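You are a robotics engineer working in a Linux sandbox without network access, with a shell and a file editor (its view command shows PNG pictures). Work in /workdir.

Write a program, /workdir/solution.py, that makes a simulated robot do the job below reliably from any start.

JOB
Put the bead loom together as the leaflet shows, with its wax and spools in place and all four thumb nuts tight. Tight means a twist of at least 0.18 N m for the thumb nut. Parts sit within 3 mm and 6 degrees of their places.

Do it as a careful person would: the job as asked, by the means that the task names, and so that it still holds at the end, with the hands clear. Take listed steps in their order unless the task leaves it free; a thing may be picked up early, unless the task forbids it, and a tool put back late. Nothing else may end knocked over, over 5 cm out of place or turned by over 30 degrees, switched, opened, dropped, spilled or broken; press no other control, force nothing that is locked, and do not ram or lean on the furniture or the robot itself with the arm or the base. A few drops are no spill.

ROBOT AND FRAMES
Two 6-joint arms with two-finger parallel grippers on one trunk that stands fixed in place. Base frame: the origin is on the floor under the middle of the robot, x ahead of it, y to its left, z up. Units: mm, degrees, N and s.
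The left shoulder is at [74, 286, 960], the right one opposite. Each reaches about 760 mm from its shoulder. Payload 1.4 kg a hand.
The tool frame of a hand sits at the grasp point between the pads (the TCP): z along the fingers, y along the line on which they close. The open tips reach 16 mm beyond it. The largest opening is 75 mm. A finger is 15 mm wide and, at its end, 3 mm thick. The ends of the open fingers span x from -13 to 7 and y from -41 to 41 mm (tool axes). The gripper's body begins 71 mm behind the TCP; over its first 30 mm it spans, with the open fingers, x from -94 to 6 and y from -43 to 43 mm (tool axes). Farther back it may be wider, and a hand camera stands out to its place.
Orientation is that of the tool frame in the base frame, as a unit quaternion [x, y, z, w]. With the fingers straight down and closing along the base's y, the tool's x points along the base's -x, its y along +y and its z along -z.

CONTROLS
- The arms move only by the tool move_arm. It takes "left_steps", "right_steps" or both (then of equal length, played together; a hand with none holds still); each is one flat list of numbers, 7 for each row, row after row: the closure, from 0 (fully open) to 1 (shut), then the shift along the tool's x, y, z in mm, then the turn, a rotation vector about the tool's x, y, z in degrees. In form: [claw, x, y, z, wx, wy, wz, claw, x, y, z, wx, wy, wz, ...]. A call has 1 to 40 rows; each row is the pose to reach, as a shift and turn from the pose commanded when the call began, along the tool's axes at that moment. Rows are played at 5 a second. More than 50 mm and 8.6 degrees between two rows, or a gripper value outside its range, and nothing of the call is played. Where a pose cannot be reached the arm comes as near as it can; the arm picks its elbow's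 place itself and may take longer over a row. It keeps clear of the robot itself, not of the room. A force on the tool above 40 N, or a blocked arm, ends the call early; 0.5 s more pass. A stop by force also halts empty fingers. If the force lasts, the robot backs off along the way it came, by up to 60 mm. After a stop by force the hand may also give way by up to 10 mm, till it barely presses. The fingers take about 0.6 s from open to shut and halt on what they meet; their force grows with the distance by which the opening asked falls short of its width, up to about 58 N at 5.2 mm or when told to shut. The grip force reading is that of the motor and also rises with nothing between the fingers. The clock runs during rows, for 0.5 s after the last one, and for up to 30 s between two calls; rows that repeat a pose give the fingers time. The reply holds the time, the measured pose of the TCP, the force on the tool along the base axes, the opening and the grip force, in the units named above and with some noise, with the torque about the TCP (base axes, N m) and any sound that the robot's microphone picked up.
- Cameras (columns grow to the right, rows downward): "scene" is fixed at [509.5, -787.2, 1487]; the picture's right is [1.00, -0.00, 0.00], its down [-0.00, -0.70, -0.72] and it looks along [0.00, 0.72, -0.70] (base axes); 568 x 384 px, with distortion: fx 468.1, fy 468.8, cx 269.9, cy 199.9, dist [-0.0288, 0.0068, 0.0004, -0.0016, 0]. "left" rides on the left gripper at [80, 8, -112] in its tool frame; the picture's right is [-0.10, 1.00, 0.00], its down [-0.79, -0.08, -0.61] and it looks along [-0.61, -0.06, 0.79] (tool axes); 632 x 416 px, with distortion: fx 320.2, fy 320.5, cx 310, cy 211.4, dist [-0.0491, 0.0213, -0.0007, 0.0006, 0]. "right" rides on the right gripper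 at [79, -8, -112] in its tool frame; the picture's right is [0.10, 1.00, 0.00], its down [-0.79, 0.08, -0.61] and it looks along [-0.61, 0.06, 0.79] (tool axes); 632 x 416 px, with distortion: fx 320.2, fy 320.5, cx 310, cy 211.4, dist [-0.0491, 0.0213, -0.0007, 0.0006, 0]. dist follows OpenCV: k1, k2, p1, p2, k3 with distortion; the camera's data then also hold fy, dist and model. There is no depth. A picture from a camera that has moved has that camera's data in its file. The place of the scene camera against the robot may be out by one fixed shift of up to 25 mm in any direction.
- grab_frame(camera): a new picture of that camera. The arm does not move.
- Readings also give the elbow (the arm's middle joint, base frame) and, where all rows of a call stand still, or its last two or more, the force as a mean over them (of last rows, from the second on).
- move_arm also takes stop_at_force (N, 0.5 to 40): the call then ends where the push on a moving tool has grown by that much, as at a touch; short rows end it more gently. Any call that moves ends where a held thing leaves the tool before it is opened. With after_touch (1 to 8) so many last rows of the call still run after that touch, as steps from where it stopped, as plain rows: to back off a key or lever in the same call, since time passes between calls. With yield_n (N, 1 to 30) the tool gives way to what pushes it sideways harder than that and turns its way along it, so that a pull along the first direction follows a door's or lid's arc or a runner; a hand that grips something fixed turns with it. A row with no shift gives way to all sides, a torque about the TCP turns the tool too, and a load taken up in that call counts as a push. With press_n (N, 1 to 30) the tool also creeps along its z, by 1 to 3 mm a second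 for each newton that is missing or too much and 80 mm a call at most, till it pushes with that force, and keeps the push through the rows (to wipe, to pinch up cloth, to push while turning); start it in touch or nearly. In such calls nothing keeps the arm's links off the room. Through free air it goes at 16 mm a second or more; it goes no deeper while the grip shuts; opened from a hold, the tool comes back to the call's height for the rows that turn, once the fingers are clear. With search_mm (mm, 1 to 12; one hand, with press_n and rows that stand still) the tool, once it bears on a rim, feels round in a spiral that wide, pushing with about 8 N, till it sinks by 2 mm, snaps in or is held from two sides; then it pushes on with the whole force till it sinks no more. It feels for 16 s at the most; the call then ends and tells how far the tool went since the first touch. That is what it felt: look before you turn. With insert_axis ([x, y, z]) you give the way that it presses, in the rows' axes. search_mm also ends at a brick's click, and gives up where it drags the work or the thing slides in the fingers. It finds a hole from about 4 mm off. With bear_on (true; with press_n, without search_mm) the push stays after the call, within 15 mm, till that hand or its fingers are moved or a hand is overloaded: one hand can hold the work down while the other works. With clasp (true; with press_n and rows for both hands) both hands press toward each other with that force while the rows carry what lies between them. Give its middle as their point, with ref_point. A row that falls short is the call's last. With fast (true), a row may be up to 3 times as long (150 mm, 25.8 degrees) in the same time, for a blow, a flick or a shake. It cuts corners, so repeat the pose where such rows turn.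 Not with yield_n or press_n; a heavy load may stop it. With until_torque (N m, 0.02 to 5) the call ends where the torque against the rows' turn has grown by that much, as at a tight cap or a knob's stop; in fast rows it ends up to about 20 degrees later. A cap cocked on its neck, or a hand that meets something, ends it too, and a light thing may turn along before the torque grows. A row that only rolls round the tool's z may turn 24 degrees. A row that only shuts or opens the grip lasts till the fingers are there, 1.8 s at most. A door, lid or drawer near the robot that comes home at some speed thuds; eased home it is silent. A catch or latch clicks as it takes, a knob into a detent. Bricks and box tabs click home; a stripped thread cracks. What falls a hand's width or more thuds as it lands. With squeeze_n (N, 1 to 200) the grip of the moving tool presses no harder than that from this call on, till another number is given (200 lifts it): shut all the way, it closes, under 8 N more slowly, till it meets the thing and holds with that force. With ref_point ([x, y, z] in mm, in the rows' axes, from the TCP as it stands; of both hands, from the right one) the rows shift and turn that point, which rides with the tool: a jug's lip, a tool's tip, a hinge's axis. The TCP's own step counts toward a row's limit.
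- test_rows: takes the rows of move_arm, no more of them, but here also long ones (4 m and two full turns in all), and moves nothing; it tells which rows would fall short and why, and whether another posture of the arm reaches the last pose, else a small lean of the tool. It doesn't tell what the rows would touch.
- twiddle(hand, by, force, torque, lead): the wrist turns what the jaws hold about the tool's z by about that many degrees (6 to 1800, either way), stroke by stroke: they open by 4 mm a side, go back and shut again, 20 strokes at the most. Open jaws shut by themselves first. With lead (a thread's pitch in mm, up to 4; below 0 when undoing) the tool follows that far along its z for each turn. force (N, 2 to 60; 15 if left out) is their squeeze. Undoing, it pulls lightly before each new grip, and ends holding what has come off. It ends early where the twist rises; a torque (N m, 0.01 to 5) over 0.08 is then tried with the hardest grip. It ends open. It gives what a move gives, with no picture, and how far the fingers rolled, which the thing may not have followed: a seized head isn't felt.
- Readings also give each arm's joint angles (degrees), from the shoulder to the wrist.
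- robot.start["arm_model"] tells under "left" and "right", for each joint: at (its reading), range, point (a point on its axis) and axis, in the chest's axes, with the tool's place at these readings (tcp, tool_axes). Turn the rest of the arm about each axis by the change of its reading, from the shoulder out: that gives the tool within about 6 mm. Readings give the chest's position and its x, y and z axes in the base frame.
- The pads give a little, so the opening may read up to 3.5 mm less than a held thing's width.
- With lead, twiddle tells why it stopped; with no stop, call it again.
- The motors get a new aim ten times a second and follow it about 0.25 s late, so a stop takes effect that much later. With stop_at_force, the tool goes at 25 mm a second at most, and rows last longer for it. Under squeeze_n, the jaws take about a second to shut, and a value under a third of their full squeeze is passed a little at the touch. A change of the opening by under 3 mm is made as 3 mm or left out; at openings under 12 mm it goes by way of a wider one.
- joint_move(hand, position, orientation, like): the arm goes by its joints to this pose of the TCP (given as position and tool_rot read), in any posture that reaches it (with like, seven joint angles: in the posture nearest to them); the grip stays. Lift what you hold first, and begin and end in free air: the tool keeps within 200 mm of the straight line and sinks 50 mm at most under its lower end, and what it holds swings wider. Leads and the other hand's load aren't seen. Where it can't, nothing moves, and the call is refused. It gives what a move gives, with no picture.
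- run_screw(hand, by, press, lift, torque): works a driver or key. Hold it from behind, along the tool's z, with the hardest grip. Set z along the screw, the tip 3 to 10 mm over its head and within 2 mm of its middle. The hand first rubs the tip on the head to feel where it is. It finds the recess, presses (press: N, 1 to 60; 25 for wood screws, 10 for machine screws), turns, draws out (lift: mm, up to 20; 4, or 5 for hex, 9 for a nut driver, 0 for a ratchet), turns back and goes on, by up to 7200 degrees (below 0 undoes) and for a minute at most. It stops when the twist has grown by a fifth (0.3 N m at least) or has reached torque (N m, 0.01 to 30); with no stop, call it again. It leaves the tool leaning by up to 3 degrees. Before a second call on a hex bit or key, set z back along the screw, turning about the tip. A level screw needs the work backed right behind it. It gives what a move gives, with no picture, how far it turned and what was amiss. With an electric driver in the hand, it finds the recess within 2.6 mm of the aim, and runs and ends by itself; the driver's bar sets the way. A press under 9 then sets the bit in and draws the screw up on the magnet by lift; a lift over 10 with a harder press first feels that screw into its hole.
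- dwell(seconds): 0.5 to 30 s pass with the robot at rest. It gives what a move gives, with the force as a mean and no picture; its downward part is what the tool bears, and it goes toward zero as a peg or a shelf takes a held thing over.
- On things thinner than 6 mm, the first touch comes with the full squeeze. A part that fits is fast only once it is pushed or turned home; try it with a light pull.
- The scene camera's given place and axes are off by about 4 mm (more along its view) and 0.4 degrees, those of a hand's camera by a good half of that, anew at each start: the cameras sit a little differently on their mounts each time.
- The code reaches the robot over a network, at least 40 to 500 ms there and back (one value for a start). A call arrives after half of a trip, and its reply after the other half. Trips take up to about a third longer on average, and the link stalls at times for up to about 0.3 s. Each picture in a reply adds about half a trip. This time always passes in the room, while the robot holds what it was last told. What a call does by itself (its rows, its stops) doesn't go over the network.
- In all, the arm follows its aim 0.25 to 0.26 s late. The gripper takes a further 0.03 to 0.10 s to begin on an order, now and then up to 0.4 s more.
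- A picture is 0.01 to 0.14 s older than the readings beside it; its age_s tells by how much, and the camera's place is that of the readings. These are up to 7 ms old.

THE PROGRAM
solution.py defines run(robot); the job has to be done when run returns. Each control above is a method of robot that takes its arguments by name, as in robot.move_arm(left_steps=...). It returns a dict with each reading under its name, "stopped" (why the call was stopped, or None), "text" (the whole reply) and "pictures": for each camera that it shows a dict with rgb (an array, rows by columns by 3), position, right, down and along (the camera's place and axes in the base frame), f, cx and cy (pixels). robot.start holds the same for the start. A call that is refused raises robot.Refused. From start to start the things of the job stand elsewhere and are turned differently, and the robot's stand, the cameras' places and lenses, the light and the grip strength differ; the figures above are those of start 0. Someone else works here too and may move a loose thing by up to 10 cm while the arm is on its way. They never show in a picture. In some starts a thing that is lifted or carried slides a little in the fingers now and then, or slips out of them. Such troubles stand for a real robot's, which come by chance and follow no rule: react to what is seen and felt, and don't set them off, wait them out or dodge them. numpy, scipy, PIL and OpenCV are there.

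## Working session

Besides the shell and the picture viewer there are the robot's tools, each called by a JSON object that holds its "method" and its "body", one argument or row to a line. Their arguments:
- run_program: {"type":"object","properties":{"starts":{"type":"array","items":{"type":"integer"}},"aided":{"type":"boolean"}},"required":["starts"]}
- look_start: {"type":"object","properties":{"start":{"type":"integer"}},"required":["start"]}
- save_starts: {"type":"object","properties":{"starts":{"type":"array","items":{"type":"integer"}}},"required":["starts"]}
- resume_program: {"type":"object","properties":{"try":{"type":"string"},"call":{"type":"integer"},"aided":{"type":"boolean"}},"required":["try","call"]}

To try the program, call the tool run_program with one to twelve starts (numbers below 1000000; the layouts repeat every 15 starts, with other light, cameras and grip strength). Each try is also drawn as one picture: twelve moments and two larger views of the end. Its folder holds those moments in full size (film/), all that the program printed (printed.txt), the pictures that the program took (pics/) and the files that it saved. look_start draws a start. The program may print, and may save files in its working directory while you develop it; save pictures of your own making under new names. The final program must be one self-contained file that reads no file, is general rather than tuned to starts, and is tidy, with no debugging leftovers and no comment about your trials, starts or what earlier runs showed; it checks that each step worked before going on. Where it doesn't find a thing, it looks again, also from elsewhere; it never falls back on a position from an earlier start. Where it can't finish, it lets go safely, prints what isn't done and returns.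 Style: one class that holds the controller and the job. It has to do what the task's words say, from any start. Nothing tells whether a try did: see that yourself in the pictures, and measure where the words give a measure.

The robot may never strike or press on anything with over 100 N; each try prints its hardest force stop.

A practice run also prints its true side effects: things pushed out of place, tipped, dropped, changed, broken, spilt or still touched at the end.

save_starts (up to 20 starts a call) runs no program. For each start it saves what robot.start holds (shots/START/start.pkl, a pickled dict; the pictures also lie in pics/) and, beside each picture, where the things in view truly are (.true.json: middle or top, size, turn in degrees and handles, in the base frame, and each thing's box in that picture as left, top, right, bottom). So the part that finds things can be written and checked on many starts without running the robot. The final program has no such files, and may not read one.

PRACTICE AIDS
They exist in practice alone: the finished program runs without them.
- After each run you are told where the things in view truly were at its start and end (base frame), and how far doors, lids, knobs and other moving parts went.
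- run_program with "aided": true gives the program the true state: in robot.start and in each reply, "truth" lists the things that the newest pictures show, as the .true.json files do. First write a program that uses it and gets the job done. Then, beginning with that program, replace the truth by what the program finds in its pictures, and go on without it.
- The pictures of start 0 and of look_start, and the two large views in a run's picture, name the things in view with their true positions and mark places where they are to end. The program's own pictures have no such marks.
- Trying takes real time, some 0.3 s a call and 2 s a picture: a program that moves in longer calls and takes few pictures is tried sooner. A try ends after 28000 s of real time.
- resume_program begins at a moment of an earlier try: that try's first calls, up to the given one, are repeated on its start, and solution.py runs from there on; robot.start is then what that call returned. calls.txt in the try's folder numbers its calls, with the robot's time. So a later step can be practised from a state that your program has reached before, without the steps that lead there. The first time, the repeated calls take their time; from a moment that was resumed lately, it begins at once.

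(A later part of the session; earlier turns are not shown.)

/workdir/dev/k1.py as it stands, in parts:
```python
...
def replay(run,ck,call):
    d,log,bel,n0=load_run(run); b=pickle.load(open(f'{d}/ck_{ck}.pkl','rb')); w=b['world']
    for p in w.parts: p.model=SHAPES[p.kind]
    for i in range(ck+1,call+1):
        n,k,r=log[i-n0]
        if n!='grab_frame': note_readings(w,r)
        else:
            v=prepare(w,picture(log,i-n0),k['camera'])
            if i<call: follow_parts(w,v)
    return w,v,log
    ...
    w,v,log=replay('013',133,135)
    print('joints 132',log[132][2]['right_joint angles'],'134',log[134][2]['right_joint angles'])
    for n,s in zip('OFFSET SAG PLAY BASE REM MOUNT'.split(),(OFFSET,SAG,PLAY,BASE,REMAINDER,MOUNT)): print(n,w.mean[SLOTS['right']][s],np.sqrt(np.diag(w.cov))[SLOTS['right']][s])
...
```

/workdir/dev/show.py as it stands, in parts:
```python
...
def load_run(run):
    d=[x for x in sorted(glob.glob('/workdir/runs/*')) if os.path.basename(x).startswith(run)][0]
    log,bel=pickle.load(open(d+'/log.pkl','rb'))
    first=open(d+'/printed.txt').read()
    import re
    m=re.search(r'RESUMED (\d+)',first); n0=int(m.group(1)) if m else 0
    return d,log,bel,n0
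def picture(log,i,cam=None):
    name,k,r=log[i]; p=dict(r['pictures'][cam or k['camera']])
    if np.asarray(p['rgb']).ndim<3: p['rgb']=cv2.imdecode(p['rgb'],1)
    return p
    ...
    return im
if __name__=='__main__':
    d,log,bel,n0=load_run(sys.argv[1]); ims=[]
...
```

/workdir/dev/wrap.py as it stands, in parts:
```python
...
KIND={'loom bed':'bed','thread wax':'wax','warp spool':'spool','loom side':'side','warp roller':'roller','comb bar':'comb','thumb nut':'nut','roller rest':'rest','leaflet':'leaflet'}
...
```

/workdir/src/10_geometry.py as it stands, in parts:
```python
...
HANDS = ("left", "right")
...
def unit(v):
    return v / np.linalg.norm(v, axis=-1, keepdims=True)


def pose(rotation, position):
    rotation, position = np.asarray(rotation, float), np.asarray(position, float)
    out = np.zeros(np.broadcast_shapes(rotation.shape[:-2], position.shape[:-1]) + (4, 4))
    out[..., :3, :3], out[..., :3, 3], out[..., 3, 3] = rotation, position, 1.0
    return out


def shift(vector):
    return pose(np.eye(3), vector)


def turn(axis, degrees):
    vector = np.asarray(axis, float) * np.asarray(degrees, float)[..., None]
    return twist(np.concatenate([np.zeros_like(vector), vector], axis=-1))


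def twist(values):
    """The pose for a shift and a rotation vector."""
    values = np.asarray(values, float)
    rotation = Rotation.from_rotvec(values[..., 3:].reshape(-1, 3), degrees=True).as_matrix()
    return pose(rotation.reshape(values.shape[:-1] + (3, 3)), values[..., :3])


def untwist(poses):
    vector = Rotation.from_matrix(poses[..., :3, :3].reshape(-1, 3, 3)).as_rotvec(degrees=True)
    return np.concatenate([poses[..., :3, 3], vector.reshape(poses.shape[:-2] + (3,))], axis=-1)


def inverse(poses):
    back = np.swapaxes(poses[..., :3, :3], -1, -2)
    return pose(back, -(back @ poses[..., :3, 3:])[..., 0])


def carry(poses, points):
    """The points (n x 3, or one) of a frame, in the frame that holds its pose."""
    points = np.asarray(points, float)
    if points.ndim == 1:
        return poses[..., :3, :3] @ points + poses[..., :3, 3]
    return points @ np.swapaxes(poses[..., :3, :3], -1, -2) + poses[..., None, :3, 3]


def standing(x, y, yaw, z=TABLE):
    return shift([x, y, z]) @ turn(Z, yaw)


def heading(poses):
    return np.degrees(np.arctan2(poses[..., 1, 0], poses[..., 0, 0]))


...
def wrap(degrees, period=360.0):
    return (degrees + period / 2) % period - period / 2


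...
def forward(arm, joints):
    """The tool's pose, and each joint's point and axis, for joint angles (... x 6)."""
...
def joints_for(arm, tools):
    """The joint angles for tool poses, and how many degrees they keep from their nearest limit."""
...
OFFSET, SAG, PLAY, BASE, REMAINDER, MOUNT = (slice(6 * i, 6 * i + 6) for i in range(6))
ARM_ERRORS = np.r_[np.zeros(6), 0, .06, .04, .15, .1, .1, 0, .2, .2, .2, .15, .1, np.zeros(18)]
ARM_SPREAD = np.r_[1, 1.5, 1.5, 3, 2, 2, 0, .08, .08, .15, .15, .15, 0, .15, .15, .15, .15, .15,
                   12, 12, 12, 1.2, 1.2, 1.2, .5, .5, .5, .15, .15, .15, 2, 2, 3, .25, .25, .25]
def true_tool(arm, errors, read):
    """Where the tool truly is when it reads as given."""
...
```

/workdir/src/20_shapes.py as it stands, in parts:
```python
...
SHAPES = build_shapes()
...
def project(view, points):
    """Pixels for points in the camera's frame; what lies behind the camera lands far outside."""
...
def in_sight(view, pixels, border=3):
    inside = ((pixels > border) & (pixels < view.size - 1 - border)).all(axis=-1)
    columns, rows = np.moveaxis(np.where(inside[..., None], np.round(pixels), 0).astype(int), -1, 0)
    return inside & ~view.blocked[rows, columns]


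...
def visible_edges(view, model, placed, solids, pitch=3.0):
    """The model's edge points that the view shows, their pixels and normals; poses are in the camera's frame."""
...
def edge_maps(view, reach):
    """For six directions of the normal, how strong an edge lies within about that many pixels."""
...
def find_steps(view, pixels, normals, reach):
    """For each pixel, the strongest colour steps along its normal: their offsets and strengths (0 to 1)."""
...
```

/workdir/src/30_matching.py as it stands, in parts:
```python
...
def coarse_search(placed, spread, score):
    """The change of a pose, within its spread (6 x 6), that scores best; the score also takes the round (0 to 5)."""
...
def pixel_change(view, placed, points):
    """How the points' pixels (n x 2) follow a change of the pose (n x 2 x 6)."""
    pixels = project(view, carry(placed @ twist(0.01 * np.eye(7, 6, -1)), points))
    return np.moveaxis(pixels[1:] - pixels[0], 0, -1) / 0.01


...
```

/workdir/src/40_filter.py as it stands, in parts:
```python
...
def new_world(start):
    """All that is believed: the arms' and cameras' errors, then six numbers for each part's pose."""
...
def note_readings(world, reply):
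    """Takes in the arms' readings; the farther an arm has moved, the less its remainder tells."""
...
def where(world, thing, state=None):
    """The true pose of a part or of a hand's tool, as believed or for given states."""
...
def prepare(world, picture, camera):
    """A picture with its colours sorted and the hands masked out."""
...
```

```bash
cd /workdir/dev && cat > k2.py <<'E'
"""true camera poses relative to the bed for each hand picture, by joint fit to the final layout"""
from show import *
def scene_fit(v,C,L,sp):
    S=[(m,inverse(C)@at) for m,at in L]; P=[];N=[]
    for m,at in S:
        a,_,b=visible_edges(v,m,at,S,6.0); P.append(carry(at,a)); N.append(b)
    P=np.vstack(P);N=np.vstack(N); lay=np.round(np.arctan2(N[:,1],N[:,0])*6/np.pi).astype(int)%6
    if len(P)<100: return C,0,0,len(P)
    def score(poses,number):
        px=project(v,carry(poses,P)); seen=in_sight(v,px,1); c,r=np.moveaxis(np.where(seen[...,None],np.round(px),0).astype(int),-1,0)
        return np.where(seen,edge_maps(v,(20,12,8,5,2,2)[number])[lay,r,c],.3).mean(-1)
    off=coarse_search(np.eye(4),np.diag(np.array(sp)**2),score); s=score(twist(np.array([off,off*0])),5)
    return (C@inverse(twist(off)) if s[0]>s[1]+.03 else C),s[0],s[1],len(P)
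if __name__=='__main__':
    d,log,bel,n0=load_run(sys.argv[1]); w=new_world(log[0][2]); out=[]; last={}
    for i,(n,k,r) in enumerate(log[1:300],1):
        if n!='grab_frame':
            for h in HANDS:
                q=np.delete(r[h+'_joint angles'],2); o=last.get(h,(q,q*0)); last[h]=(q,np.where(abs(q-o[0])>.4,np.sign(q-o[0]),o[1]))
            note_readings(w,r); continue
        c,C,parts=bel[i]
        if c=='scene': continue
        B=[p for p in parts if p[0]=='bed'][0]
        v=prepare(w,picture(log,i),c); read=v.given@inverse(w.mounts[c])
        L=[(SHAPES[p[0]],p[1]) for p in parts if np.linalg.norm(p[1][:3,3]-carry(C,[0,0,130]))>60 or p[1][2,3]<745]
        C2,a,b,n=scene_fit(v,C,L,[5,5,5,1.5,1.5,1.5]); print(i,c,'%.2f %.2f'%(a,b),n,untwist(inverse(C)@C2),last[c][0])
        if max(a,b)>.5: out.append((i,c,read,inverse(B[1])@C2,last[c][1]))
    pickle.dump(out,open('/tmp/cams.pkl','wb'))
E
python3 k2.py 013 | grep right
```

```text
10 right 0.69 0.69 423 [0. 0. 0. 0. 0. 0.] [39.2 16.  87.3 79.  91.   2.1]
12 right 0.71 0.71 918 [0. 0. 0. 0. 0. 0.] [-0.8 14.8 89.1 78.5 90.7  1.9]
14 right 0.73 0.73 501 [0. 0. 0. 0. 0. 0.] [-37.1  15.9  87.3  78.5  91.2   1.2]
18 right 0.81 0.80 308 [0. 0. 0. 0. 0. 0.] [-17.1  57.5  54.   40.3  88.8  -1.5]
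20 right 0.72 0.71 390 [0. 0. 0. 0. 0. 0.] [-17.1  60.   58.4  33.5  88.6  -1.9]
26 right 0.77 0.77 334 [0. 0. 0. 0. 0. 0.] [-17.1  59.2  57.3  35.8  88.6  -1.8]
28 right 0.63 0.63 683 [0. 0. 0. 0. 0. 0.] [ 22.8  30.9 105.9  16.7  92.1   7.6]
30 right 0.60 0.60 691 [0. 0. 0. 0. 0. 0.] [ 23.   33.  108.3  11.3  92.2   8. ]
33 right 0.60 0.59 686 [0. 0. 0. 0. 0. 0.] [ 23.2  32.7 108.3  11.6  92.    7.9]
35 right 0.61 0.60 687 [0. 0. 0. 0. 0. 0.] [ 22.9  32.5 109.   10.7  92.    8. ]
40 right 0.60 0.60 693 [0. 0. 0. 0. 0. 0.] [ 23.2  34.  109.5   8.1  92.3   8. ]
43 right 0.64 0.63 744 [0. 0. 0. 0. 0. 0.] [ 23.2  28.9 106.1  16.9  92.3   7.9]
45 right 0.71 0.70 411 [0. 0. 0. 0. 0. 0.] [-26.9  20.9 107.1  49.8  91.1 -71.7]
47 right 0.70 0.70 414 [0. 0. 0. 0. 0. 0.] [-27.   24.9 110.9  41.8  90.9 -72.2]
53 right 0.71 0.71 357 [0. 0. 0. 0. 0. 0.] [-26.9  22.8 109.8  45.3  90.8 -72.1]
55 right 0.62 0.61 534 [0. 0. 0. 0. 0. 0.] [ 22.9  36.3  87.5  53.8  90.3 -75.9]
58 right 0.61 0.61 459 [0. 0. 0. 0. 0. 0.] [ 22.7  38.7  89.2  50.2  90.4 -76.4]
61 right 0.59 0.59 431 [0. 0. 0. 0. 0. 0.] [ 22.7  39.7  90.7  47.3  90.4 -76.4]
63 right 0.60 0.60 425 [0. 0. 0. 0. 0. 0.] [ 22.6  40.2  90.8  46.8  90.4 -76.4]
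65 right 0.59 0.59 419 [0. 0. 0. 0. 0. 0.] [ 22.6  41.6  91.8  44.5  90.4 -76.4]
68 right 0.67 0.67 566 [0. 0. 0. 0. 0. 0.] [ 22.5  35.8  86.8  55.8  90.4 -76.5]
70 right 0.72 0.72 264 [0. 0. 0. 0. 0. 0.] [-28.2  51.8  55.8  49.6  89.7  -1.4]
76 right 0.72 0.72 272 [0. 0. 0. 0. 0. 0.] [-28.4  54.   52.9  51.   89.5  -1.4]
80 right 0.68 0.68 273 [0. 0. 0. 0. 0. 0.] [-28.2  55.3  58.8  43.8  89.3  -1.6]
86 right 0.68 0.68 198 [0. 0. 0. 0. 0. 0.] [-28.5  53.9  57.5  46.6  89.4  -1.5]
88 right 0.63 0.62 755 [0. 0. 0. 0. 0. 0.] [27.2 37.  86.  34.4 89.2  0.6]
91 right 0.64 0.64 818 [0. 0. 0. 0. 0. 0.] [27.3 39.3 87.3 31.6 89.   0.9]
93 right 0.64 0.64 817 [0. 0. 0. 0. 0. 0.] [27.6 39.1 87.5 31.5 89.3  1.1]
97 right 0.63 0.63 809 [0. 0. 0. 0. 0. 0.] [27.6 40.5 88.6 28.7 89.4  1. ]
99 right 0.63 0.62 813 [0. 0. 0. 0. 0. 0.] [27.5 40.4 88.9 28.2 89.4  1. ]
102 right 0.64 0.64 803 [0. 0. 0. 0. 0. 0.] [27.5 42.1 89.7 25.8 89.3  1.2]
105 right 0.67 0.67 792 [0. 0. 0. 0. 0. 0.] [27.5 36.4 84.3 37.2 89.4  1.1]
107 right 0.76 0.74 219 [0. 0. 0. 0. 0. 0.] [ -9.9  61.8  35.6  55.7  79.5 -21. ]
110 right 0.76 0.72 228 [ 0.01 -1.37 -0.58 -0.53 -0.01  0.  ] [-10.1  63.7  41.6  48.7  79.  -21.5]
116 right 0.73 0.67 119 [-1.9  -1.41 -1.05 -0.72  0.19 -0.35] [-10.2  63.6  38.3  53.3  79.  -21.4]
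118 right 0.55 0.54 704 [0. 0. 0. 0. 0. 0.] [ 12.9  38.5  74.1  55.4  68.1 -59.8]
121 right 0.57 0.57 724 [0. 0. 0. 0. 0. 0.] [ 12.4  38.9  75.8  51.7  66.6 -60.5]
125 right 0.57 0.56 725 [0. 0. 0. 0. 0. 0.] [ 12.3  40.   77.6  48.9  66.2 -60.2]
127 right 0.60 0.59 707 [0. 0. 0. 0. 0. 0.] [ 12.3  41.6  80.4  44.5  66.2 -60.3]
130 right 0.57 0.57 604 [0. 0. 0. 0. 0. 0.] [ 12.2  45.3  83.6  37.7  65.9 -60.2]
133 right 0.71 0.71 816 [0. 0. 0. 0. 0. 0.] [ 12.4  39.8  75.3  50.6  65.9 -60.2]
135 right 0.66 0.20 694 [-8.71 -5.31 -2.56  0.04 -0.41 -0.58] [ 18.8  68.8  26.2  62.6  84.1 107.4]
139 right 0.66 0.66 777 [0. 0. 0. 0. 0. 0.] [24.6 35.7 69.1 76.7 89.5  3. ]
147 right 0.69 0.69 482 [0. 0. 0. 0. 0. 0.] [55.7 35.6 68.3 77.5 89.3  3.4]
149 right 0.68 0.67 432 [0. 0. 0. 0. 0. 0.] [ 25.   -1.4 114.1  69.5  89.9   2.7]
151 right 0.69 0.69 735 [0. 0. 0. 0. 0. 0.] [-6.1 36.4 67.4 77.6 90.5  1.9]
159 right 0.67 0.67 476 [0. 0. 0. 0. 0. 0.] [ 56.   -1.7 112.7  70.7  89.2   4. ]
165 right 0.70 0.70 693 [0. 0. 0. 0. 0. 0.] [ -6.9  -1.1 113.4  69.8  90.4   1.3]
171 right 0.68 0.67 395 [0. 0. 0. 0. 0. 0.] [-37.4  -0.4 112.5  70.   91.    0.9]
173 right 0.73 0.72 207 [0. 0. 0. 0. 0. 0.] [-36.4  37.1  66.8  77.2  91.    1.5]
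181 right 0.70 0.70 194 [0. 0. 0. 0. 0. 0.] [-67.2   1.1 110.6  70.2  91.5   0.9]
187 right 0.74 0.74 101 [0. 0. 0. 0. 0. 0.] [-66.8  37.9  64.7  78.6  91.3   1.2]
193 right 0.67 0.66 769 [0. 0. 0. 0. 0. 0.] [25.1 34.9 69.1 77.2 89.8  2.8]
201 right 0.70 0.70 490 [0. 0. 0. 0. 0. 0.] [55.6 36.6 66.5 77.7 89.3  3.3]
203 right 0.68 0.67 439 [0. 0. 0. 0. 0. 0.] [ 25.2  -1.5 113.6  69.7  89.9   2.8]
205 right 0.69 0.69 728 [0. 0. 0. 0. 0. 0.] [-5.8 36.  69.  76.  90.6  2. ]
213 right 0.68 0.68 473 [0. 0. 0. 0. 0. 0.] [ 55.6  -1.9 113.7  69.9  89.3   3.3]
219 right 0.70 0.70 702 [0. 0. 0. 0. 0. 0.] [ -6.7  -0.9 112.9  70.1  90.2   1.6]
225 right 0.68 0.68 397 [0. 0. 0. 0. 0. 0.] [-37.1  -0.3 112.6  69.7  91.    1. ]
227 right 0.73 0.72 212 [0. 0. 0. 0. 0. 0.] [-36.1  36.6  67.8  76.9  91.    1.7]
235 right 0.69 0.69 190 [0. 0. 0. 0. 0. 0.] [-67.3   0.7 110.9  70.2  91.7   0.6]
241 right 0.75 0.75 101 [0. 0. 0. 0. 0. 0.] [-66.4  38.5  63.1  79.2  91.5   1.6]
247 right 0.67 0.66 772 [0. 0. 0. 0. 0. 0.] [24.5 35.6 69.4 76.5 89.6  2.4]
255 right 0.69 0.69 479 [0. 0. 0. 0. 0. 0.] [55.6 35.1 69.  77.  89.3  3.5]
257 right 0.68 0.68 441 [0. 0. 0. 0. 0. 0.] [ 24.   -1.  113.   70.3  89.9   2. ]
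259 right 0.69 0.68 734 [0. 0. 0. 0. 0. 0.] [-6.1 35.8 67.9 77.4 90.4  1.9]
267 right 0.68 0.68 473 [0. 0. 0. 0. 0. 0.] [ 55.3  -1.9 112.7  70.8  89.1   3.5]
273 right 0.70 0.70 697 [0. 0. 0. 0. 0. 0.] [ -6.3  -1.1 112.7  70.7  90.2   1.7]
279 right 0.66 0.23 650 [ 6.46 -0.04  4.89 -0.36  0.59  0.29] [ 19.7  63.6  33.3  57.6  69.5 -69.9]
287 right 0.66 0.66 778 [0. 0. 0. 0. 0. 0.] [24.6 35.8 69.4 76.1 89.5  2.3]
295 right 0.69 0.69 734 [0. 0. 0. 0. 0. 0.] [-5.9 35.7 69.7 75.7 90.3  2. ]
297 right 0.67 0.67 446 [0. 0. 0. 0. 0. 0.] [ 24.3  -1.7 113.8  69.8  89.6   2.7]
299 right 0.70 0.70 494 [0. 0. 0. 0. 0. 0.] [55.2 35.7 67.8 77.  89.3  3.5]
```

```bash
cd /workdir/dev && cat > k3.py <<'E'
"""true camera poses in the base frame for each hand picture, by joint fit to the true layout"""
from k2 import *
LOW=dict(bed=44,rest=13,side=23,comb=9,spool=20,wax=10,nut=8.3,roller=0)
def tp(t):
    k=KIND[t['name']]; x,y,z=t['centre']
    return k,standing(x,y,t['yaw']+(90 if k in('comb','roller','rest') else 0),z-LOW[k] if z-LOW[k]>742 else 740)
def refine(v,C,L):
    for blur in (3,2,1.2,1):
        S=[(m,inverse(C)@at) for m,at in L]; A=[];B=[];W=[]
        for m,at in S:
            a,px,n=visible_edges(v,m,at,S,3.0)
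            if len(a)<5: continue
            st,sg=find_steps(v,px,n,6); w=sg*np.exp(-.5*(st/blur)**2); w/=w.sum(1,keepdims=True)+.15
            A.append(np.einsum('na,nai->ni',n,pixel_change(v,np.eye(4),carry(at,a)))); B.append((w*st).sum(1)); W.append(w.sum(1))
        if not A: return C,None,0
        A,B,W=np.vstack(A),np.concatenate(B),np.concatenate(W); H=A.T@(A*W[:,None])
        C=C@inverse(twist(np.linalg.solve(H+np.eye(6)*.3,A.T@B)))
    return C,H/len(A)*20,W.mean()
if __name__=='__main__':
    d,log,bel,n0=load_run(sys.argv[1]); w=new_world(log[0][2]); out=[]; last={}
    for i,(n,k,r) in enumerate(log[1:int(sys.argv[2])],1):
        if n!='grab_frame':
            for h in HANDS:
                q=np.delete(r[h+'_joint angles'],2); o=last.get(h,(q,q*0)); last[h]=(q,np.where(abs(q-o[0])>.4,np.sign(q-o[0]),o[1]))
            note_readings(w,r); continue
        c,C,parts=bel[i]
        if c=='scene': continue
        B=[p for p in parts if p[0]=='bed'][0][1]
        v=prepare(w,picture(log,i),c); read=v.given@inverse(w.mounts[c])
        T=[tp(t) for t in r['truth'] if t['name'] in KIND and t['name']!='leaflet' and (t['foot_top_z'][0]<742 or t['name']=='loom side' and t['centre'][2]==781 and w.opening[c]>20)]
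        TB=[tp(t)[1] for t in log[0][2]['truth'] if t['name']=='loom bed'][0]
        if abs(wrap(heading(TB)-heading(B)))>90: TB=TB@turn(Z,180.)
        C=TB@inverse(B)@C; L=[(SHAPES[k],P) for k,P in T]
        if not L: continue
        C2,a,b,n=scene_fit(v,C,L,[5,5,5,1.5,1.5,1.5]); C2,H,sup=refine(v,C2,L)
        if H is None: continue
        print(i,c,'%.2f %.2f %.2f'%(a,b,sup),n,untwist(inverse(C)@C2),last[c][0])
        if sup>.45: out.append((i,c,read,C2,H,last[c][1]))
    pickle.dump((w,out),open(f'/tmp/cams{sys.argv[1]}.pkl','wb'))
E
python3 k3.py 013 290 | grep right | awk 'NR<46' | cut -c1-150
```

```text
10 right 0.67 0.64 0.75 394 [ 0.31  0.69  2.3   0.06 -0.23  0.33] [39.2 16.  87.3 79.  91.   2.1]
12 right 0.69 0.63 0.77 836 [ 1.96 -1.09  0.85 -0.05 -0.22  0.3 ] [-0.8 14.8 89.1 78.5 90.7  1.9]
14 right 0.71 0.61 0.78 468 [ 2.17 -3.8  -0.03 -0.14 -0.24  0.42] [-37.1  15.9  87.3  78.5  91.2   1.2]
18 right 0.82 0.60 0.78 246 [ 2.33 -1.81 -0.89  0.01 -0.76  0.17] [-17.1  57.5  54.   40.3  88.8  -1.5]
20 right 0.69 0.37 0.68 336 [ 2.22 -1.63 -0.98  0.06 -0.66 -0.06] [-17.1  60.   58.4  33.5  88.6  -1.9]
26 right 0.75 0.41 0.72 283 [ 2.94 -2.51 -1.02 -0.33 -0.88 -0.19] [-17.1  59.2  57.3  35.8  88.6  -1.8]
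28 right 0.61 0.59 0.66 573 [ 0.97  0.64 -0.4   0.18 -0.31  0.04] [ 22.8  30.9 105.9  16.7  92.1   7.6]
30 right 0.57 0.56 0.65 588 [ 0.4  -0.02 -0.13  0.01 -0.14 -0.02] [ 23.   33.  108.3  11.3  92.2   8. ]
33 right 0.57 0.55 0.65 575 [ 0.64  0.16 -0.24  0.05 -0.22 -0.03] [ 23.2  32.7 108.3  11.6  92.    7.9]
35 right 0.58 0.57 0.65 577 [ 0.53 -0.12 -0.17 -0.02 -0.19 -0.04] [ 22.9  32.5 109.   10.7  92.    8. ]
40 right 0.57 0.57 0.67 601 [ 0.47 -0.2  -0.15 -0.07 -0.16 -0.03] [ 23.2  34.  109.5   8.1  92.3   8. ]
43 right 0.59 0.57 0.65 563 [ 1.27  0.78 -0.5   0.2  -0.38  0.02] [ 23.2  28.9 106.1  16.9  92.3   7.9]
45 right 0.69 0.26 0.77 407 [ 7.45  1.44 -0.3   0.08 -0.52  0.43] [-26.9  20.9 107.1  49.8  91.1 -71.7]
47 right 0.68 0.21 0.76 412 [ 7.19  2.01 -0.48  0.21 -0.48  0.46] [-27.   24.9 110.9  41.8  90.9 -72.2]
53 right 0.69 0.28 0.76 355 [ 7.44  1.41 -0.22  0.07 -0.56  0.43] [-26.9  22.8 109.8  45.3  90.8 -72.1]
55 right 0.61 0.55 0.71 489 [ 0.16 -2.32  0.24 -0.43 -0.06  0.41] [ 22.9  36.3  87.5  53.8  90.3 -75.9]
58 right 0.60 0.57 0.68 434 [ 0.1  -2.24  0.46 -0.46 -0.04  0.4 ] [ 22.7  38.7  89.2  50.2  90.4 -76.4]
61 right 0.59 0.56 0.67 412 [ 0.4  -1.74  0.42 -0.35 -0.1   0.34] [ 22.7  39.7  90.7  47.3  90.4 -76.4]
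63 right 0.58 0.55 0.66 407 [ 0.27 -1.95  0.54 -0.37 -0.07  0.41] [ 22.6  40.2  90.8  46.8  90.4 -76.4]
65 right 0.58 0.55 0.65 403 [ 0.35 -0.59  0.33 -0.06 -0.11  0.19] [ 22.6  41.6  91.8  44.5  90.4 -76.4]
68 right 0.62 0.53 0.72 483 [-0.05 -3.16  0.56 -0.53 -0.01  0.46] [ 22.5  35.8  86.8  55.8  90.4 -76.5]
70 right 0.72 0.46 0.73 270 [ 2.48 -3.13 -3.04 -0.36 -0.9   0.04] [-28.2  51.8  55.8  49.6  89.7  -1.4]
76 right 0.73 0.42 0.73 261 [ 1.49 -3.85 -2.53 -0.22 -0.77  0.44] [-28.4  54.   52.9  51.   89.5  -1.4]
80 right 0.68 0.41 0.72 263 [ 1.44 -1.73 -2.56 -0.   -0.77  0.05] [-28.2  55.3  58.8  43.8  89.3  -1.6]
86 right 0.68 0.45 0.72 193 [ 1.21 -2.54 -2.9  -0.22 -0.76  0.1 ] [-28.5  53.9  57.5  46.6  89.4  -1.5]
88 right 0.58 0.53 0.65 500 [ 1.96  2.01 -0.44  0.57 -0.73  0.18] [27.2 37.  86.  34.4 89.2  0.6]
91 right 0.60 0.55 0.64 527 [ 2.09  0.76 -0.65  0.3  -0.77  0.15] [27.3 39.3 87.3 31.6 89.   0.9]
93 right 0.59 0.54 0.64 533 [ 2.31  1.12 -0.99  0.39 -0.86  0.19] [27.6 39.1 87.5 31.5 89.3  1.1]
97 right 0.57 0.53 0.63 530 [ 2.4   0.69 -0.91  0.29 -0.91  0.18] [27.6 40.5 88.6 28.7 89.4  1. ]
99 right 0.57 0.53 0.63 531 [ 2.45  0.51 -0.86  0.25 -0.92  0.17] [27.5 40.4 88.9 28.2 89.4  1. ]
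102 right 0.57 0.54 0.62 527 [ 1.78 -0.35 -1.12  0.03 -0.78  0.2 ] [27.5 42.1 89.7 25.8 89.3  1.2]
105 right 0.61 0.57 0.68 498 [ 2.24  1.63 -0.14  0.45 -0.74  0.14] [27.5 36.4 84.3 37.2 89.4  1.1]
107 right 0.76 0.62 0.75 188 [ 5.12 -1.97 -6.79 -0.12 -1.2   0.1 ] [ -9.9  61.8  35.6  55.7  79.5 -21. ]
110 right 0.77 0.61 0.76 207 [ 3.43  1.11 -5.41  0.41 -0.9  -0.08] [-10.1  63.7  41.6  48.7  79.  -21.5]
116 right 0.00 0.00 0.69 69 [ 0.38 -4.42 -4.75 -0.27 -0.38  0.6 ] [-10.2  63.6  38.3  53.3  79.  -21.4]
118 right 0.54 0.50 0.57 476 [ 1.35 -1.21  0.23  0.   -0.4   0.24] [ 12.9  38.5  74.1  55.4  68.1 -59.8]
121 right 0.51 0.48 0.55 476 [ 1.08 -0.87  0.24  0.05 -0.33  0.24] [ 12.4  38.9  75.8  51.7  66.6 -60.5]
125 right 0.49 0.46 0.54 490 [ 0.74 -0.63 -0.06  0.08 -0.3   0.25] [ 12.3  40.   77.6  48.9  66.2 -60.2]
127 right 0.47 0.44 0.53 497 [ 0.19 -0.67 -0.31  0.04 -0.21  0.26] [ 12.3  41.6  80.4  44.5  66.2 -60.3]
130 right 0.47 0.45 0.52 464 [ 0.18 -0.21 -0.32  0.11 -0.17  0.21] [ 12.2  45.3  83.6  37.7  65.9 -60.2]
133 right 0.64 0.63 0.67 575 [ 0.53 -1.14  0.05 -0.08 -0.21  0.25] [ 12.4  39.8  75.3  50.6  65.9 -60.2]
135 right 0.59 0.23 0.63 545 [-9.16 -3.98 -1.33 -0.04 -0.54 -0.35] [ 18.8  68.8  26.2  62.6  84.1 107.4]
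139 right 0.63 0.60 0.69 462 [ 1.13 -1.75  1.26 -0.19 -0.28  0.17] [24.6 35.7 69.1 76.7 89.5  3. ]
147 right 0.63 0.58 0.66 392 [ 2.25 -4.74  4.57 -0.68 -0.78 -0.06] [55.7 35.6 68.3 77.5 89.3  3.4]
149 right 0.71 0.65 0.75 291 [ 1.05 -1.76  2.35 -0.3  -0.2   0.22] [ 25.   -1.4 114.1  69.5  89.9   2.7]
```

```bash
cd /workdir/dev && cat > k4.py <<'E'
from lib import *
from scipy.optimize import least_squares
w,out=pickle.load(open(f'/tmp/cams{sys.argv[1]}.pkl','rb')); hand=sys.argv[2]; arm=w.arms[hand]
D=[];
for o in out:
    if o[1]==hand and (not D or np.abs(untwist(inverse(D[-1][2])@o[2])).max()>25): D.append(o)
R=np.array([o[2] for o in D]); C=np.array([o[3] for o in D]); Hs=np.array([np.linalg.cholesky(o[4]@np.linalg.inv(np.eye(6)+np.diag([.5,.5,.5,.1,.1,.1])**2@o[4])+1e-6*np.eye(6)).T for o in D]); dirs=np.array([o[5] for o in D])
Q=joints_for(arm,R)[0]
def model(x,opts):
    e=np.zeros((len(R),36))+x[:36]; k=36; q=np.radians(Q)
    extra=np.zeros((len(R),6))
    if 'gain' in opts: extra+=x[k:k+6]*(Q-arm.at)/60; k+=6
    if 'sin' in opts: extra+=x[k:k+6]*np.sin(q)+x[k+6:k+12]*np.cos(q); k+=12
    if 'sin2' in opts: extra+=x[k:k+6]*np.sin(2*q)+x[k+6:k+12]*np.cos(2*q); k+=12
    if 'dir' in opts: extra+=x[k:k+6]*dirs; k+=6
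    e[:,OFFSET]+=extra
    a=arm
    T=true_tool(arm,e,R)
    if 'links' in opts:
        ch=np.eye(4); P=forward(arm,Q)[1]; d=np.zeros((len(R),3))
        for j in range(1,5): d+=unit(P[:,j+1]-P[:,j])*x[k]*3; k+=1
        T=shift(d)@T
    if 'tool' in opts: T=T@twist(x[k:k+6]*[4,4,4,1,1,1]); k+=6
    return T@w.mounts[hand]@twist(x[MOUNT]),k
for opts in ([],['tool'],['gain'],['links'],['dir'],['sin'],['sin','sin2'],['tool','links'],['gain','dir'],['tool','links','gain','dir']):
    n=model(np.zeros(100),opts)[1]; x0=np.r_[ARM_ERRORS,np.zeros(n-36)]; sp=np.r_[np.maximum(ARM_SPREAD,1e-4),np.ones(n-36)]; sp[REMAINDER]=1e-4
    def res(z):
        e=untwist(inverse(model(x0+z*sp,opts)[0])@C); return np.r_[np.einsum('nij,nj->ni',Hs,e).ravel(),z]
    s=least_squares(res,np.zeros(n)); x=x0+s.x*sp; e=untwist(inverse(model(x,opts)[0]@inverse(w.mounts[hand]))@C@inverse(w.mounts[hand]))
    print(opts,len(D),'chi2 %.0f prior %.0f'%((s.fun[:-n]**2).sum(),(s.x**2).sum()),'rms',np.sqrt((e**2).mean(0)),'max %.1f'%np.linalg.norm(e[:,:3],axis=1).max(),'\n     extra',x[36:])
    if len(sys.argv)>3 and opts==sys.argv[3].split(',') :
        print(x[:36].reshape(6,6))
        for o,q,ee in zip(D,Q,e): print(o[0],q.round(),ee)
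E
python3 k4.py 013 right; python3 k4.py 013 left
```

```text
[] 53 chi2 494 prior 8 rms [1.26 1.44 1.21 0.24 0.34 0.19] max 7.6 
     extra []
['tool'] 53 chi2 494 prior 7 rms [1.26 1.44 1.21 0.24 0.34 0.19] max 7.6 
     extra [-0.31 -0.13  0.05 -0.07 -0.13 -0.51]
['gain'] 53 chi2 421 prior 29 rms [1.13 1.33 1.21 0.24 0.35 0.16] max 6.5 
     extra [ 0.16  2.05  0.04  0.49 -0.66 -0.03]
['links'] 53 chi2 428 prior 20 rms [1.12 1.25 1.19 0.24 0.3  0.19] max 6.5 
     extra [ 0.55 -1.34  0.14  0.25]
['dir'] 53 chi2 480 prior 7 rms [1.25 1.42 1.25 0.23 0.33 0.19] max 7.4 
     extra [-0.01 -0.02  0.02 -0.02 -0.06 -0.02]
['sin'] 53 chi2 316 prior 22 rms [1.03 1.03 1.21 0.26 0.35 0.16] max 5.2 
     extra [ 0.2   0.25 -1.88  1.17 -0.67 -0.05 -0.23  0.18 -0.07  0.99  0.48  0.09]
['sin', 'sin2'] 53 chi2 272 prior 23 rms [0.99 1.   1.25 0.28 0.33 0.15] max 4.7 
     extra [ 0.04 -0.22 -1.03 -0.12 -0.17 -0.33 -0.33  0.3   2.45  0.49  0.06 -0.82  0.12  0.15 -1.34  0.43 -0.26  0.14  0.04 -0.18 -0.29 -0.29  1.25  0.45]
['tool', 'links'] 53 chi2 428 prior 19 rms [1.12 1.25 1.19 0.24 0.31 0.19] max 6.5 
     extra [ 0.55 -1.35  0.17  0.27 -0.29 -0.13 -0.04 -0.1  -0.19 -0.51]
['gain', 'dir'] 53 chi2 405 prior 30 rms [1.14 1.32 1.25 0.23 0.33 0.16] max 6.4 
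     extra [ 0.18  2.19 -0.05  0.46 -0.64 -0.04 -0.02 -0.05  0.   -0.03 -0.04  0.  ]
['tool', 'links', 'gain', 'dir'] 53 chi2 320 prior 42 rms [1.21 1.15 1.13 0.22 0.31 0.17] max 5.4 
     extra [ 0.33  2.53  1.08  0.92 -0.46 -0.05 -0.02 -0.06  0.   -0.   -0.03  0.01 -0.96 -2.19  0.46 -0.73 -0.18 -0.15  0.38 -0.05 -0.21 -0.5 ]
[] 23 chi2 40 prior 6 rms [1.   1.1  2.57 0.38 0.21 0.15] max 6.4 
     extra []
['tool'] 23 chi2 38 prior 3 rms [1.   1.15 2.53 0.39 0.21 0.14] max 6.6 
     extra [-0.16  0.85  0.07  0.37  0.21 -0.32]
['gain'] 23 chi2 39 prior 6 rms [0.98 1.1  2.57 0.38 0.21 0.14] max 6.4 
     extra [ 0.02 -0.23  0.1   0.43 -0.04  0.11]
['links'] 23 chi2 39 prior 6 rms [0.99 1.12 2.58 0.38 0.21 0.15] max 6.5 
     extra [ 0.13  0.1   0.22 -0.21]
['dir'] 23 chi2 33 prior 5 rms [1.02 1.12 2.53 0.39 0.21 0.14] max 6.4 
     extra [-0.02  0.02  0.16  0.08 -0.03  0.06]
['sin'] 23 chi2 36 prior 6 rms [1.   0.94 2.55 0.37 0.21 0.14] max 6.2 
     extra [-0.11 -0.18  0.31  0.13  0.17  0.21 -0.34  0.13 -0.02 -0.25  0.04  0.15]
['sin', 'sin2'] 23 chi2 35 prior 6 rms [1.01 0.95 2.54 0.37 0.21 0.13] max 6.2 
     extra [ 0.31 -0.03  0.03  0.06  0.15  0.12  0.21  0.11 -0.01 -0.09  0.04  0.12 -0.24 -0.29 -0.01 -0.14  0.07  0.24 -0.09 -0.13 -0.21 -0.15 -0.14  0.13]
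['tool', 'links'] 23 chi2 37 prior 3 rms [0.98 1.15 2.52 0.39 0.21 0.15] max 6.6 
     extra [ 0.13 -0.09  0.13 -0.04 -0.14  0.84  0.09  0.38  0.21 -0.32]
['gain', 'dir'] 23 chi2 32 prior 5 rms [0.97 1.09 2.54 0.39 0.21 0.14] max 6.3 
     extra [ 0.07 -0.22 -0.03  0.15 -0.02  0.15 -0.03  0.04  0.15  0.07 -0.03  0.06]
['tool', 'links', 'gain', 'dir'] 23 chi2 31 prior 3 rms [0.95 1.13 2.49 0.39 0.21 0.13] max 6.3 
     extra [ 0.06 -0.21 -0.03  0.13 -0.04  0.13 -0.02  0.04  0.13  0.04 -0.02  0.06 -0.09 -0.    0.03 -0.   -0.03  0.72  0.03  0.39  0.08 -0.32]
```

```bash
cd /workdir/dev && sed -i "s/if len(sys.argv)>3 and opts==sys.argv\[3\].split(',') :/if len(sys.argv)>3 and opts==[o for o in sys.argv[3].split(',') if o]:/; s/for o,q,ee in zip(D,Q,e): print(o\[0\],q.round(),ee)/for o,q,ee,c in zip(D,Q,e,C): T=c@inverse(w.mounts[hand]); r=unit((T[:3,3]-arm.base)*[1,1,0]); F=np.array([r,np.cross(Z,r),Z]); print(o[0],q.round(),'rad,tan,z',F@T[:3,:3]@ee[:3],F@T[:3,:3]@ee[3:],'raw',F@T[:3,:3]@untwist(inverse(o[2])@T)[:3],F@T[:3,:3]@untwist(inverse(o[2])@T)[3:])/" k4.py && python3 k4.py 013 right , | head -48 | cut -c1-200
```

```text
[] 53 chi2 494 prior 8 rms [1.26 1.44 1.21 0.24 0.34 0.19] max 7.6 
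     extra []
[[ 0.02  0.57 -0.41  2.63 -0.45 -2.66]
 [ 0.    0.05  0.01  0.16  0.13  0.1 ]
 [ 0.    0.21  0.2   0.34  0.22  0.11]
 [ 9.85  1.26 -6.86 -0.12 -1.57  0.03]
 [-0.    0.   -0.   -0.   -0.   -0.  ]
 [-0.5   0.7   1.38 -0.15  0.06  0.01]]
10 [39. 16. 87. 79. 91.  2.] rad,tan,z [ 0.88  0.31 -0.26] [-0.03 -0.2  -0.11] raw [ 0.58 -4.49 -4.16] [-0.48  2.06  2.56]
12 [-1. 15. 89. 78. 91.  2.] rad,tan,z [-0.05  0.76 -0.31] [-0.07 -0.16  0.14] raw [ 0.33  1.62 -2.13] [0.5  1.62 2.84]
14 [-37.  16.  87.  79.  91.   1.] rad,tan,z [-1.08  0.63 -1.07] [-0.01 -0.22 -0.21] raw [-3.46  6.04 -3.95] [1.52 1.83 2.52]
18 [-17.  57.  54.  40.  89.  -2.] rad,tan,z [ 1.21 -0.23  0.41] [-0.26 -0.39 -0.51] raw [-0.87  3.97 -7.31] [-0.64  2.19  2.16]
20 [-17.  60.  59.  34.  89.  -2.] rad,tan,z [ 0.7  -0.06 -0.1 ] [-0.28 -0.28 -0.18] raw [-1.29  4.35 -7.84] [-0.65  2.29  2.5 ]
28 [ 23.  31. 106.  17.  92.   8.] rad,tan,z [0.2  0.3  1.22] [-0.1   0.05  0.19] raw [-0.81 -4.63 -6.12] [-1.53  2.7   2.86]
40 [ 23.  34. 110.   8.  92.   8.] rad,tan,z [ 0.63 -0.73  1.38] [-0.13 -0.27  0.24] raw [-0.07 -6.14 -6.39] [-1.67  2.41  2.88]
43 [ 23.  29. 106.  17.  92.   8.] rad,tan,z [ 0.54 -0.4   1.16] [-0.19  0.09  0.09] raw [-0.49 -5.26 -6.43] [-1.7   2.76  2.74]
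45 [-27.  21. 107.  50.  91. -72.] rad,tan,z [-2.08 -0.45  0.1 ] [-0.08 -0.06 -0.04] raw [-3.67  8.23 -4.6 ] [0.85 2.36 2.72]
47 [-27.  25. 111.  42.  91. -72.] rad,tan,z [-2.89 -0.19  0.2 ] [-0.11  0.02 -0.05] raw [-4.32  8.93 -4.59] [0.82 2.44 2.71]
55 [ 23.  36.  87.  54.  90. -76.] rad,tan,z [ 0.46 -2.61  0.04] [0.42 0.15 0.02] raw [ 1.4  -3.17 -4.83] [0.   2.57 2.74]
61 [ 23.  40.  91.  47.  90. -76.] rad,tan,z [-0.56 -1.94  0.59] [0.24 0.26 0.09] raw [ 0.56 -2.94 -4.35] [-0.18  2.71  2.82]
68 [ 23.  36.  87.  56.  90. -77.] rad,tan,z [ 0.31 -1.94  0.04] [0.43 0.33 0.17] raw [ 1.26 -2.34 -4.75] [0.04 2.74 2.89]
70 [-28.  52.  56.  50.  90.  -2.] rad,tan,z [-0.52  1.29  0.88] [-0.47 -0.73 -0.38] raw [-3.95  7.15 -6.44] [-0.3   1.93  2.37]
80 [-28.  55.  59.  44.  89.  -2.] rad,tan,z [-0.1   0.73  0.59] [-0.43 -0.35 -0.33] raw [-3.49  7.13 -6.69] [-0.22  2.29  2.43]
88 [27. 37. 86. 34. 89.  1.] rad,tan,z [0.77 0.14 2.28] [-0.25  0.35 -0.11] raw [-0.81 -5.05 -5.11] [-1.57  3.01  2.6 ]
97 [28. 40. 89. 29. 89.  1.] rad,tan,z [-0.14 -0.38  1.49] [-0.23  0.12 -0.13] raw [-1.63 -6.21 -5.91] [-1.56  2.8   2.58]
105 [27. 36. 84. 37. 89.  1.] rad,tan,z [1.22 0.82 1.35] [-0.24  0.31 -0.04] raw [-0.5  -4.24 -5.99] [-1.54  2.98  2.67]
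107 [-10.  62.  35.  56.  79. -21.] rad,tan,z [-3.32 -0.03  0.22] [-0.39 -0.32 -0.28] raw [-4.51  3.05 -6.93] [-0.86  1.85  2.33]
110 [-10.  64.  42.  49.  79. -22.] rad,tan,z [-0.9  -1.45  2.49] [-0.63  0.15 -0.34] raw [-1.83  1.87 -4.66] [-1.05  2.32  2.28]
118 [ 13.  38.  74.  55.  68. -60.] rad,tan,z [ 1.11 -1.58 -1.12] [-0.03  0.08 -0.09] raw [ 1.04 -1.02 -6.32] [-0.42  1.7   2.47]
127 [ 12.  42.  80.  45.  66. -60.] rad,tan,z [ 0.94 -0.32 -0.31] [-0.01  0.18  0.22] raw [ 1.09 -0.06 -5.8 ] [-0.45  1.75  2.74]
130 [ 12.  45.  84.  38.  66. -60.] rad,tan,z [0.51 0.18 0.19] [-0.22  0.11  0.3 ] raw [ 0.87  0.1  -5.33] [-0.64  1.67  2.82]
133 [ 12.  40.  75.  51.  66. -60.] rad,tan,z [ 1.43 -1.17 -0.61] [-0.1   0.11  0.08] raw [ 1.4  -0.62 -6.17] [-0.57  1.68  2.6 ]
135 [ 19.  69.  27.  62.  84. 107.] rad,tan,z [-3.98  5.75 -2.95] [ 0.42 -0.04  0.68] raw [ -9.67   3.54 -14.83] [-0.69  2.66  3.29]
139 [25. 36. 69. 77. 89.  3.] rad,tan,z [ 1.01 -1.16 -0.55] [ 0.13 -0.14 -0.13] raw [ 1.4  -4.58 -3.99] [-0.01  1.97  2.55]
147 [56. 36. 68. 77. 89.  3.] rad,tan,z [-0.75  1.32 -2.38] [-0.28 -0.7   0.18] raw [-3.2  -6.78 -9.37] [-1.05  2.02  2.83]
149 [ 25.  -1. 114.  70.  90.   3.] rad,tan,z [ 0.12  0.02 -0.5 ] [0.15 0.17 0.22] raw [ 0.8  -3.33 -3.28] [0.03 2.   2.89]
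151 [-6. 36. 67. 78. 90.  2.] rad,tan,z [1.14 0.46 0.23] [ 0.02 -0.1  -0.07] raw [ 1.42  2.24 -1.89] [0.71 1.85 2.64]
159 [ 56.  -2. 113.  71.  89.   4.] rad,tan,z [-1.39 -0.37  1.76] [0.29 0.22 0.01] raw [-3.25 -8.   -3.02] [-0.46  2.63  2.68]
165 [ -7.  -1. 113.  70.  90.   1.] rad,tan,z [-1.01  0.03 -0.6 ] [ 0.08  0.03 -0.17] raw [-0.5   1.72 -2.6 ] [0.83 1.67 2.53]
171 [-37.  -0. 112.  70.  91.   1.] rad,tan,z [-1.26  1.57 -1.7 ] [-0.12 -0.26 -0.26] raw [-3.36  7.42 -4.39] [1.45 1.63 2.47]
173 [-36.  37.  67.  77.  91.   1.] rad,tan,z [-2.68  0.31  0.69] [-0.07 -0.9  -0.53] raw [-4.91  6.31 -2.73] [1.41 1.29 2.21]
181 [-67.   1. 111.  70.  91.   1.] rad,tan,z [-1.17  0.79  0.67] [-0.01  0.22 -0.01] raw [-7.47  8.86 -3.96] [2.14 2.72 2.73]
187 [-67.  38.  64.  79.  91.   1.] rad,tan,z [ 0.13 -0.29 -0.02] [ 0.02  0.41 -0.26] raw [-6.8   8.47 -7.14] [2.13 3.2  2.48]
193 [25. 35. 69. 77. 90.  3.] rad,tan,z [ 0.48  0.05 -0.19] [0.08 0.1  0.06] raw [ 0.75 -3.38 -3.62] [-0.07  2.23  2.75]
201 [55. 37. 66. 78. 89.  3.] rad,tan,z [-0.62  1.19 -2.65] [-0.29 -0.69  0.11] raw [-3.12 -6.89 -9.72] [-1.07  2.05  2.76]
203 [ 25.  -2. 114.  70.  90.   3.] rad,tan,z [-0.05 -0.11 -0.24] [0.17 0.13 0.25] raw [ 0.52 -3.49 -3.05] [0.03 1.99 2.93]
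205 [-6. 36. 69. 76. 91.  2.] rad,tan,z [1.02 0.11 0.68] [ 0.05  0.01 -0.08] raw [ 1.29  1.83 -1.47] [0.72 1.97 2.64]
213 [ 55.  -2. 114.  70.  89.   3.] rad,tan,z [-1.47 -0.69  1.41] [0.28 0.1  0.16] raw [-3.16 -8.35 -3.31] [-0.47  2.51  2.83]Exception ignored on flushing sys.stdout:
BrokenPipeError: [Errno 32] Broken pipe
```

```bash
cd /workdir/dev && python3 k4.py 013 right , 2>/dev/null | grep -E "^(279|287|135|133|107|110|116) " | cut -c1-200; python3 - <<'E'
from show import *
d,log,bel,n0=load_run('013'); w=new_world(log[0][2])
for i in (132,134,136,137,277,278,280,281,282,283,284,285):
    n,k,r=log[i]; q=np.delete(r['right_joint angles'],2); read=pose(Rotation.from_quat(r['right_tool_rot']).as_matrix(),r['right_position'])
    print(i,q,r['right_position'],'F',r['right_contact_force'],'fk-read',untwist(inverse(read)@forward(w.arms['right'],q)[0]),r['right_elbow'],r['stopped'])
print(log[0][2]['arm_model']['right'])
E
```

```text
107 [-10.  62.  35.  56.  79. -21.] rad,tan,z [-3.32 -0.03  0.22] [-0.39 -0.32 -0.28] raw [-4.51  3.05 -6.93] [-0.86  1.85  2.33]
110 [-10.  64.  42.  49.  79. -22.] rad,tan,z [-0.9  -1.45  2.49] [-0.63  0.15 -0.34] raw [-1.83  1.87 -4.66] [-1.05  2.32  2.28]
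133 [ 12.  40.  75.  51.  66. -60.] rad,tan,z [ 1.43 -1.17 -0.61] [-0.1   0.11  0.08] raw [ 1.4  -0.62 -6.17] [-0.57  1.68  2.6 ]
135 [ 19.  69.  27.  62.  84. 107.] rad,tan,z [-3.98  5.75 -2.95] [ 0.42 -0.04  0.68] raw [ -9.67   3.54 -14.83] [-0.69  2.66  3.29]
279 [ 20.  64.  33.  58.  69. -70.] rad,tan,z [-3.04  3.97 -4.01] [0.17 0.34 0.35] raw [ -4.3    3.3  -13.21] [-1.    2.35  2.87]
287 [25. 36. 70. 76. 89.  2.] rad,tan,z [-0.05 -1.51 -0.94] [ 0.16  0.16 -0.07] raw [ 0.36 -4.97 -4.34] [0.02 2.27 2.61]
132 [ 12.4  39.8  75.3  50.6  65.9 -60.2] [516.7, -166.3, 873.6] F [10.9, 1.0, -0.4] fk-read [-0.58  0.1  -0.06  0.06 -0.11 -0.08] [245.2, -259.1, 1162.9] None
134 [ 18.8  68.8  26.2  62.6  84.1 107.4] [624.8, -45.0, 880.9] F [-6.1, -1.7, 0.9] fk-read [-0.21  0.73 -0.49 -0.15  0.    0.06] [312.1, -213.9, 1055.0] None
136 [ 18.8  69.8  23.3  63.9  83.8 107.1] [627.0, -43.3, 887.4] F [4.2, 1.3, 0.4] fk-read [-0.59 -0.18  0.49  0.09  0.01  0.03] [312.9, -214.1, 1050.9] None
137 [ 18.7  68.7  26.8  62.4  84.  107.5] [624.9, -46.2, 879.8] F [-14.2, -4.2, -0.6] fk-read [-0.22 -0.2   0.32  0.11 -0.08  0.03] [312.0, -214.9, 1056.1] None
277 [-47.3   2.9  96.6  77.4  91.2   0.9] [230.3, -488.7, 1000.2] F [-0.6, 2.2, -1.2] fk-read [ 0.2  -0.02  0.1  -0.07  0.06  0.03] [83.1, -324.1, 1224.1] None
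278 [ 19.7  63.6  33.3  57.6  69.5 -69.9] [616.5, -79.4, 880.2] F [-10.7, -4.2, -0.7] fk-read [ 0.33 -0.57 -0.44  0.02 -0.01  0.02] [301.0, -213.0, 1076.9] None
280 [ 19.8  64.3  27.5  61.9  69.4 -69.9] [617.2, -78.6, 901.4] F [-1.7, -1.0, -0.4] fk-read [-0.11 -0.05  0.35 -0.05  0.06  0.01] [303.0, -213.0, 1075.0] None
281 [ 19.8  66.1  25.9  63.   69.8 -69.9] [616.6, -80.3, 890.6] F [10.8, 3.6, 0.3] fk-read [-0.33  0.21  0.14 -0.02  0.03 -0.01] [305.9, -211.9, 1066.9] None
282 [ 19.7  64.7  28.9  61.3  69.3 -69.9] [614.9, -79.5, 889.6] F [-12.3, -3.0, -2.0] fk-read [ 0.27 -0.46 -0.26  0.02  0.01  0.12] [304.0, -213.1, 1073.0] None
283 [ 19.7  64.4  29.5  61.4  69.3 -69.8] [613.3, -80.2, 889.3] F [4.4, 1.1, 0.2] fk-read [ 0.37 -0.04  0.02 -0.06 -0.06  0.07] [303.0, -213.0, 1073.9] None
284 [ 19.6  64.4  27.4  62.7  69.2 -70.1] [615.0, -80.3, 900.1] F [-1.0, 0.3, 0.7] fk-read [ 0.65 -0.06  0.31 -0.09 -0.01  0.04] [303.0, -213.0, 1073.9] None
285 [ 19.8  67.1  24.3  64.2  69.2 -70. ] [614.5, -78.1, 887.9] F [-5.1, -2.3, -1.5] fk-read [ 0.4  -0.3  -0.47  0.13 -0.05  0.01] [308.0, -210.8, 1062.9] None
{'at': [-13.48, -7.94, 0.0, 111.34, 76.3, 89.86, -13.86], 'range': [[-148.0, 173.0], [-88.0, 118.0], [0.0, 0.0], [2.0, 175.0], [-88.0, 88.0], [2.0, 178.0], [-118.0, 118.0]], 'point': [[60.0, -300.0, -40.9], [79.5, -304.6, 0.0], [79.5, -304.6, 0.0], [44.0, -296.1, 261.5], [289.3, -355.0, 263.1], [328.1, -364.3, 189.3], [289.9, -355.0, 153.8]], 'axis': [[0.0, 0.0, 1.0], [0.2332, 0.9724, 0.0], [0.0, 0.0, 0.0], [0.2332, 0.9724, 0.0], [0.2332, 0.9724, 0.0], [-0.9724, 0.2332, -0.0053], [0.0057, 0.0012, -1.0]], 'slides': [False, False, False, False, False, False, False], 'tcp': [246.6, -355.2, 22.5], 'tool_axes': [[-1.0, -0.0066, -0.0057], [-0.0066, 1.0, 0.0012], [0.0057, 0.0012, -1.0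]]}
```

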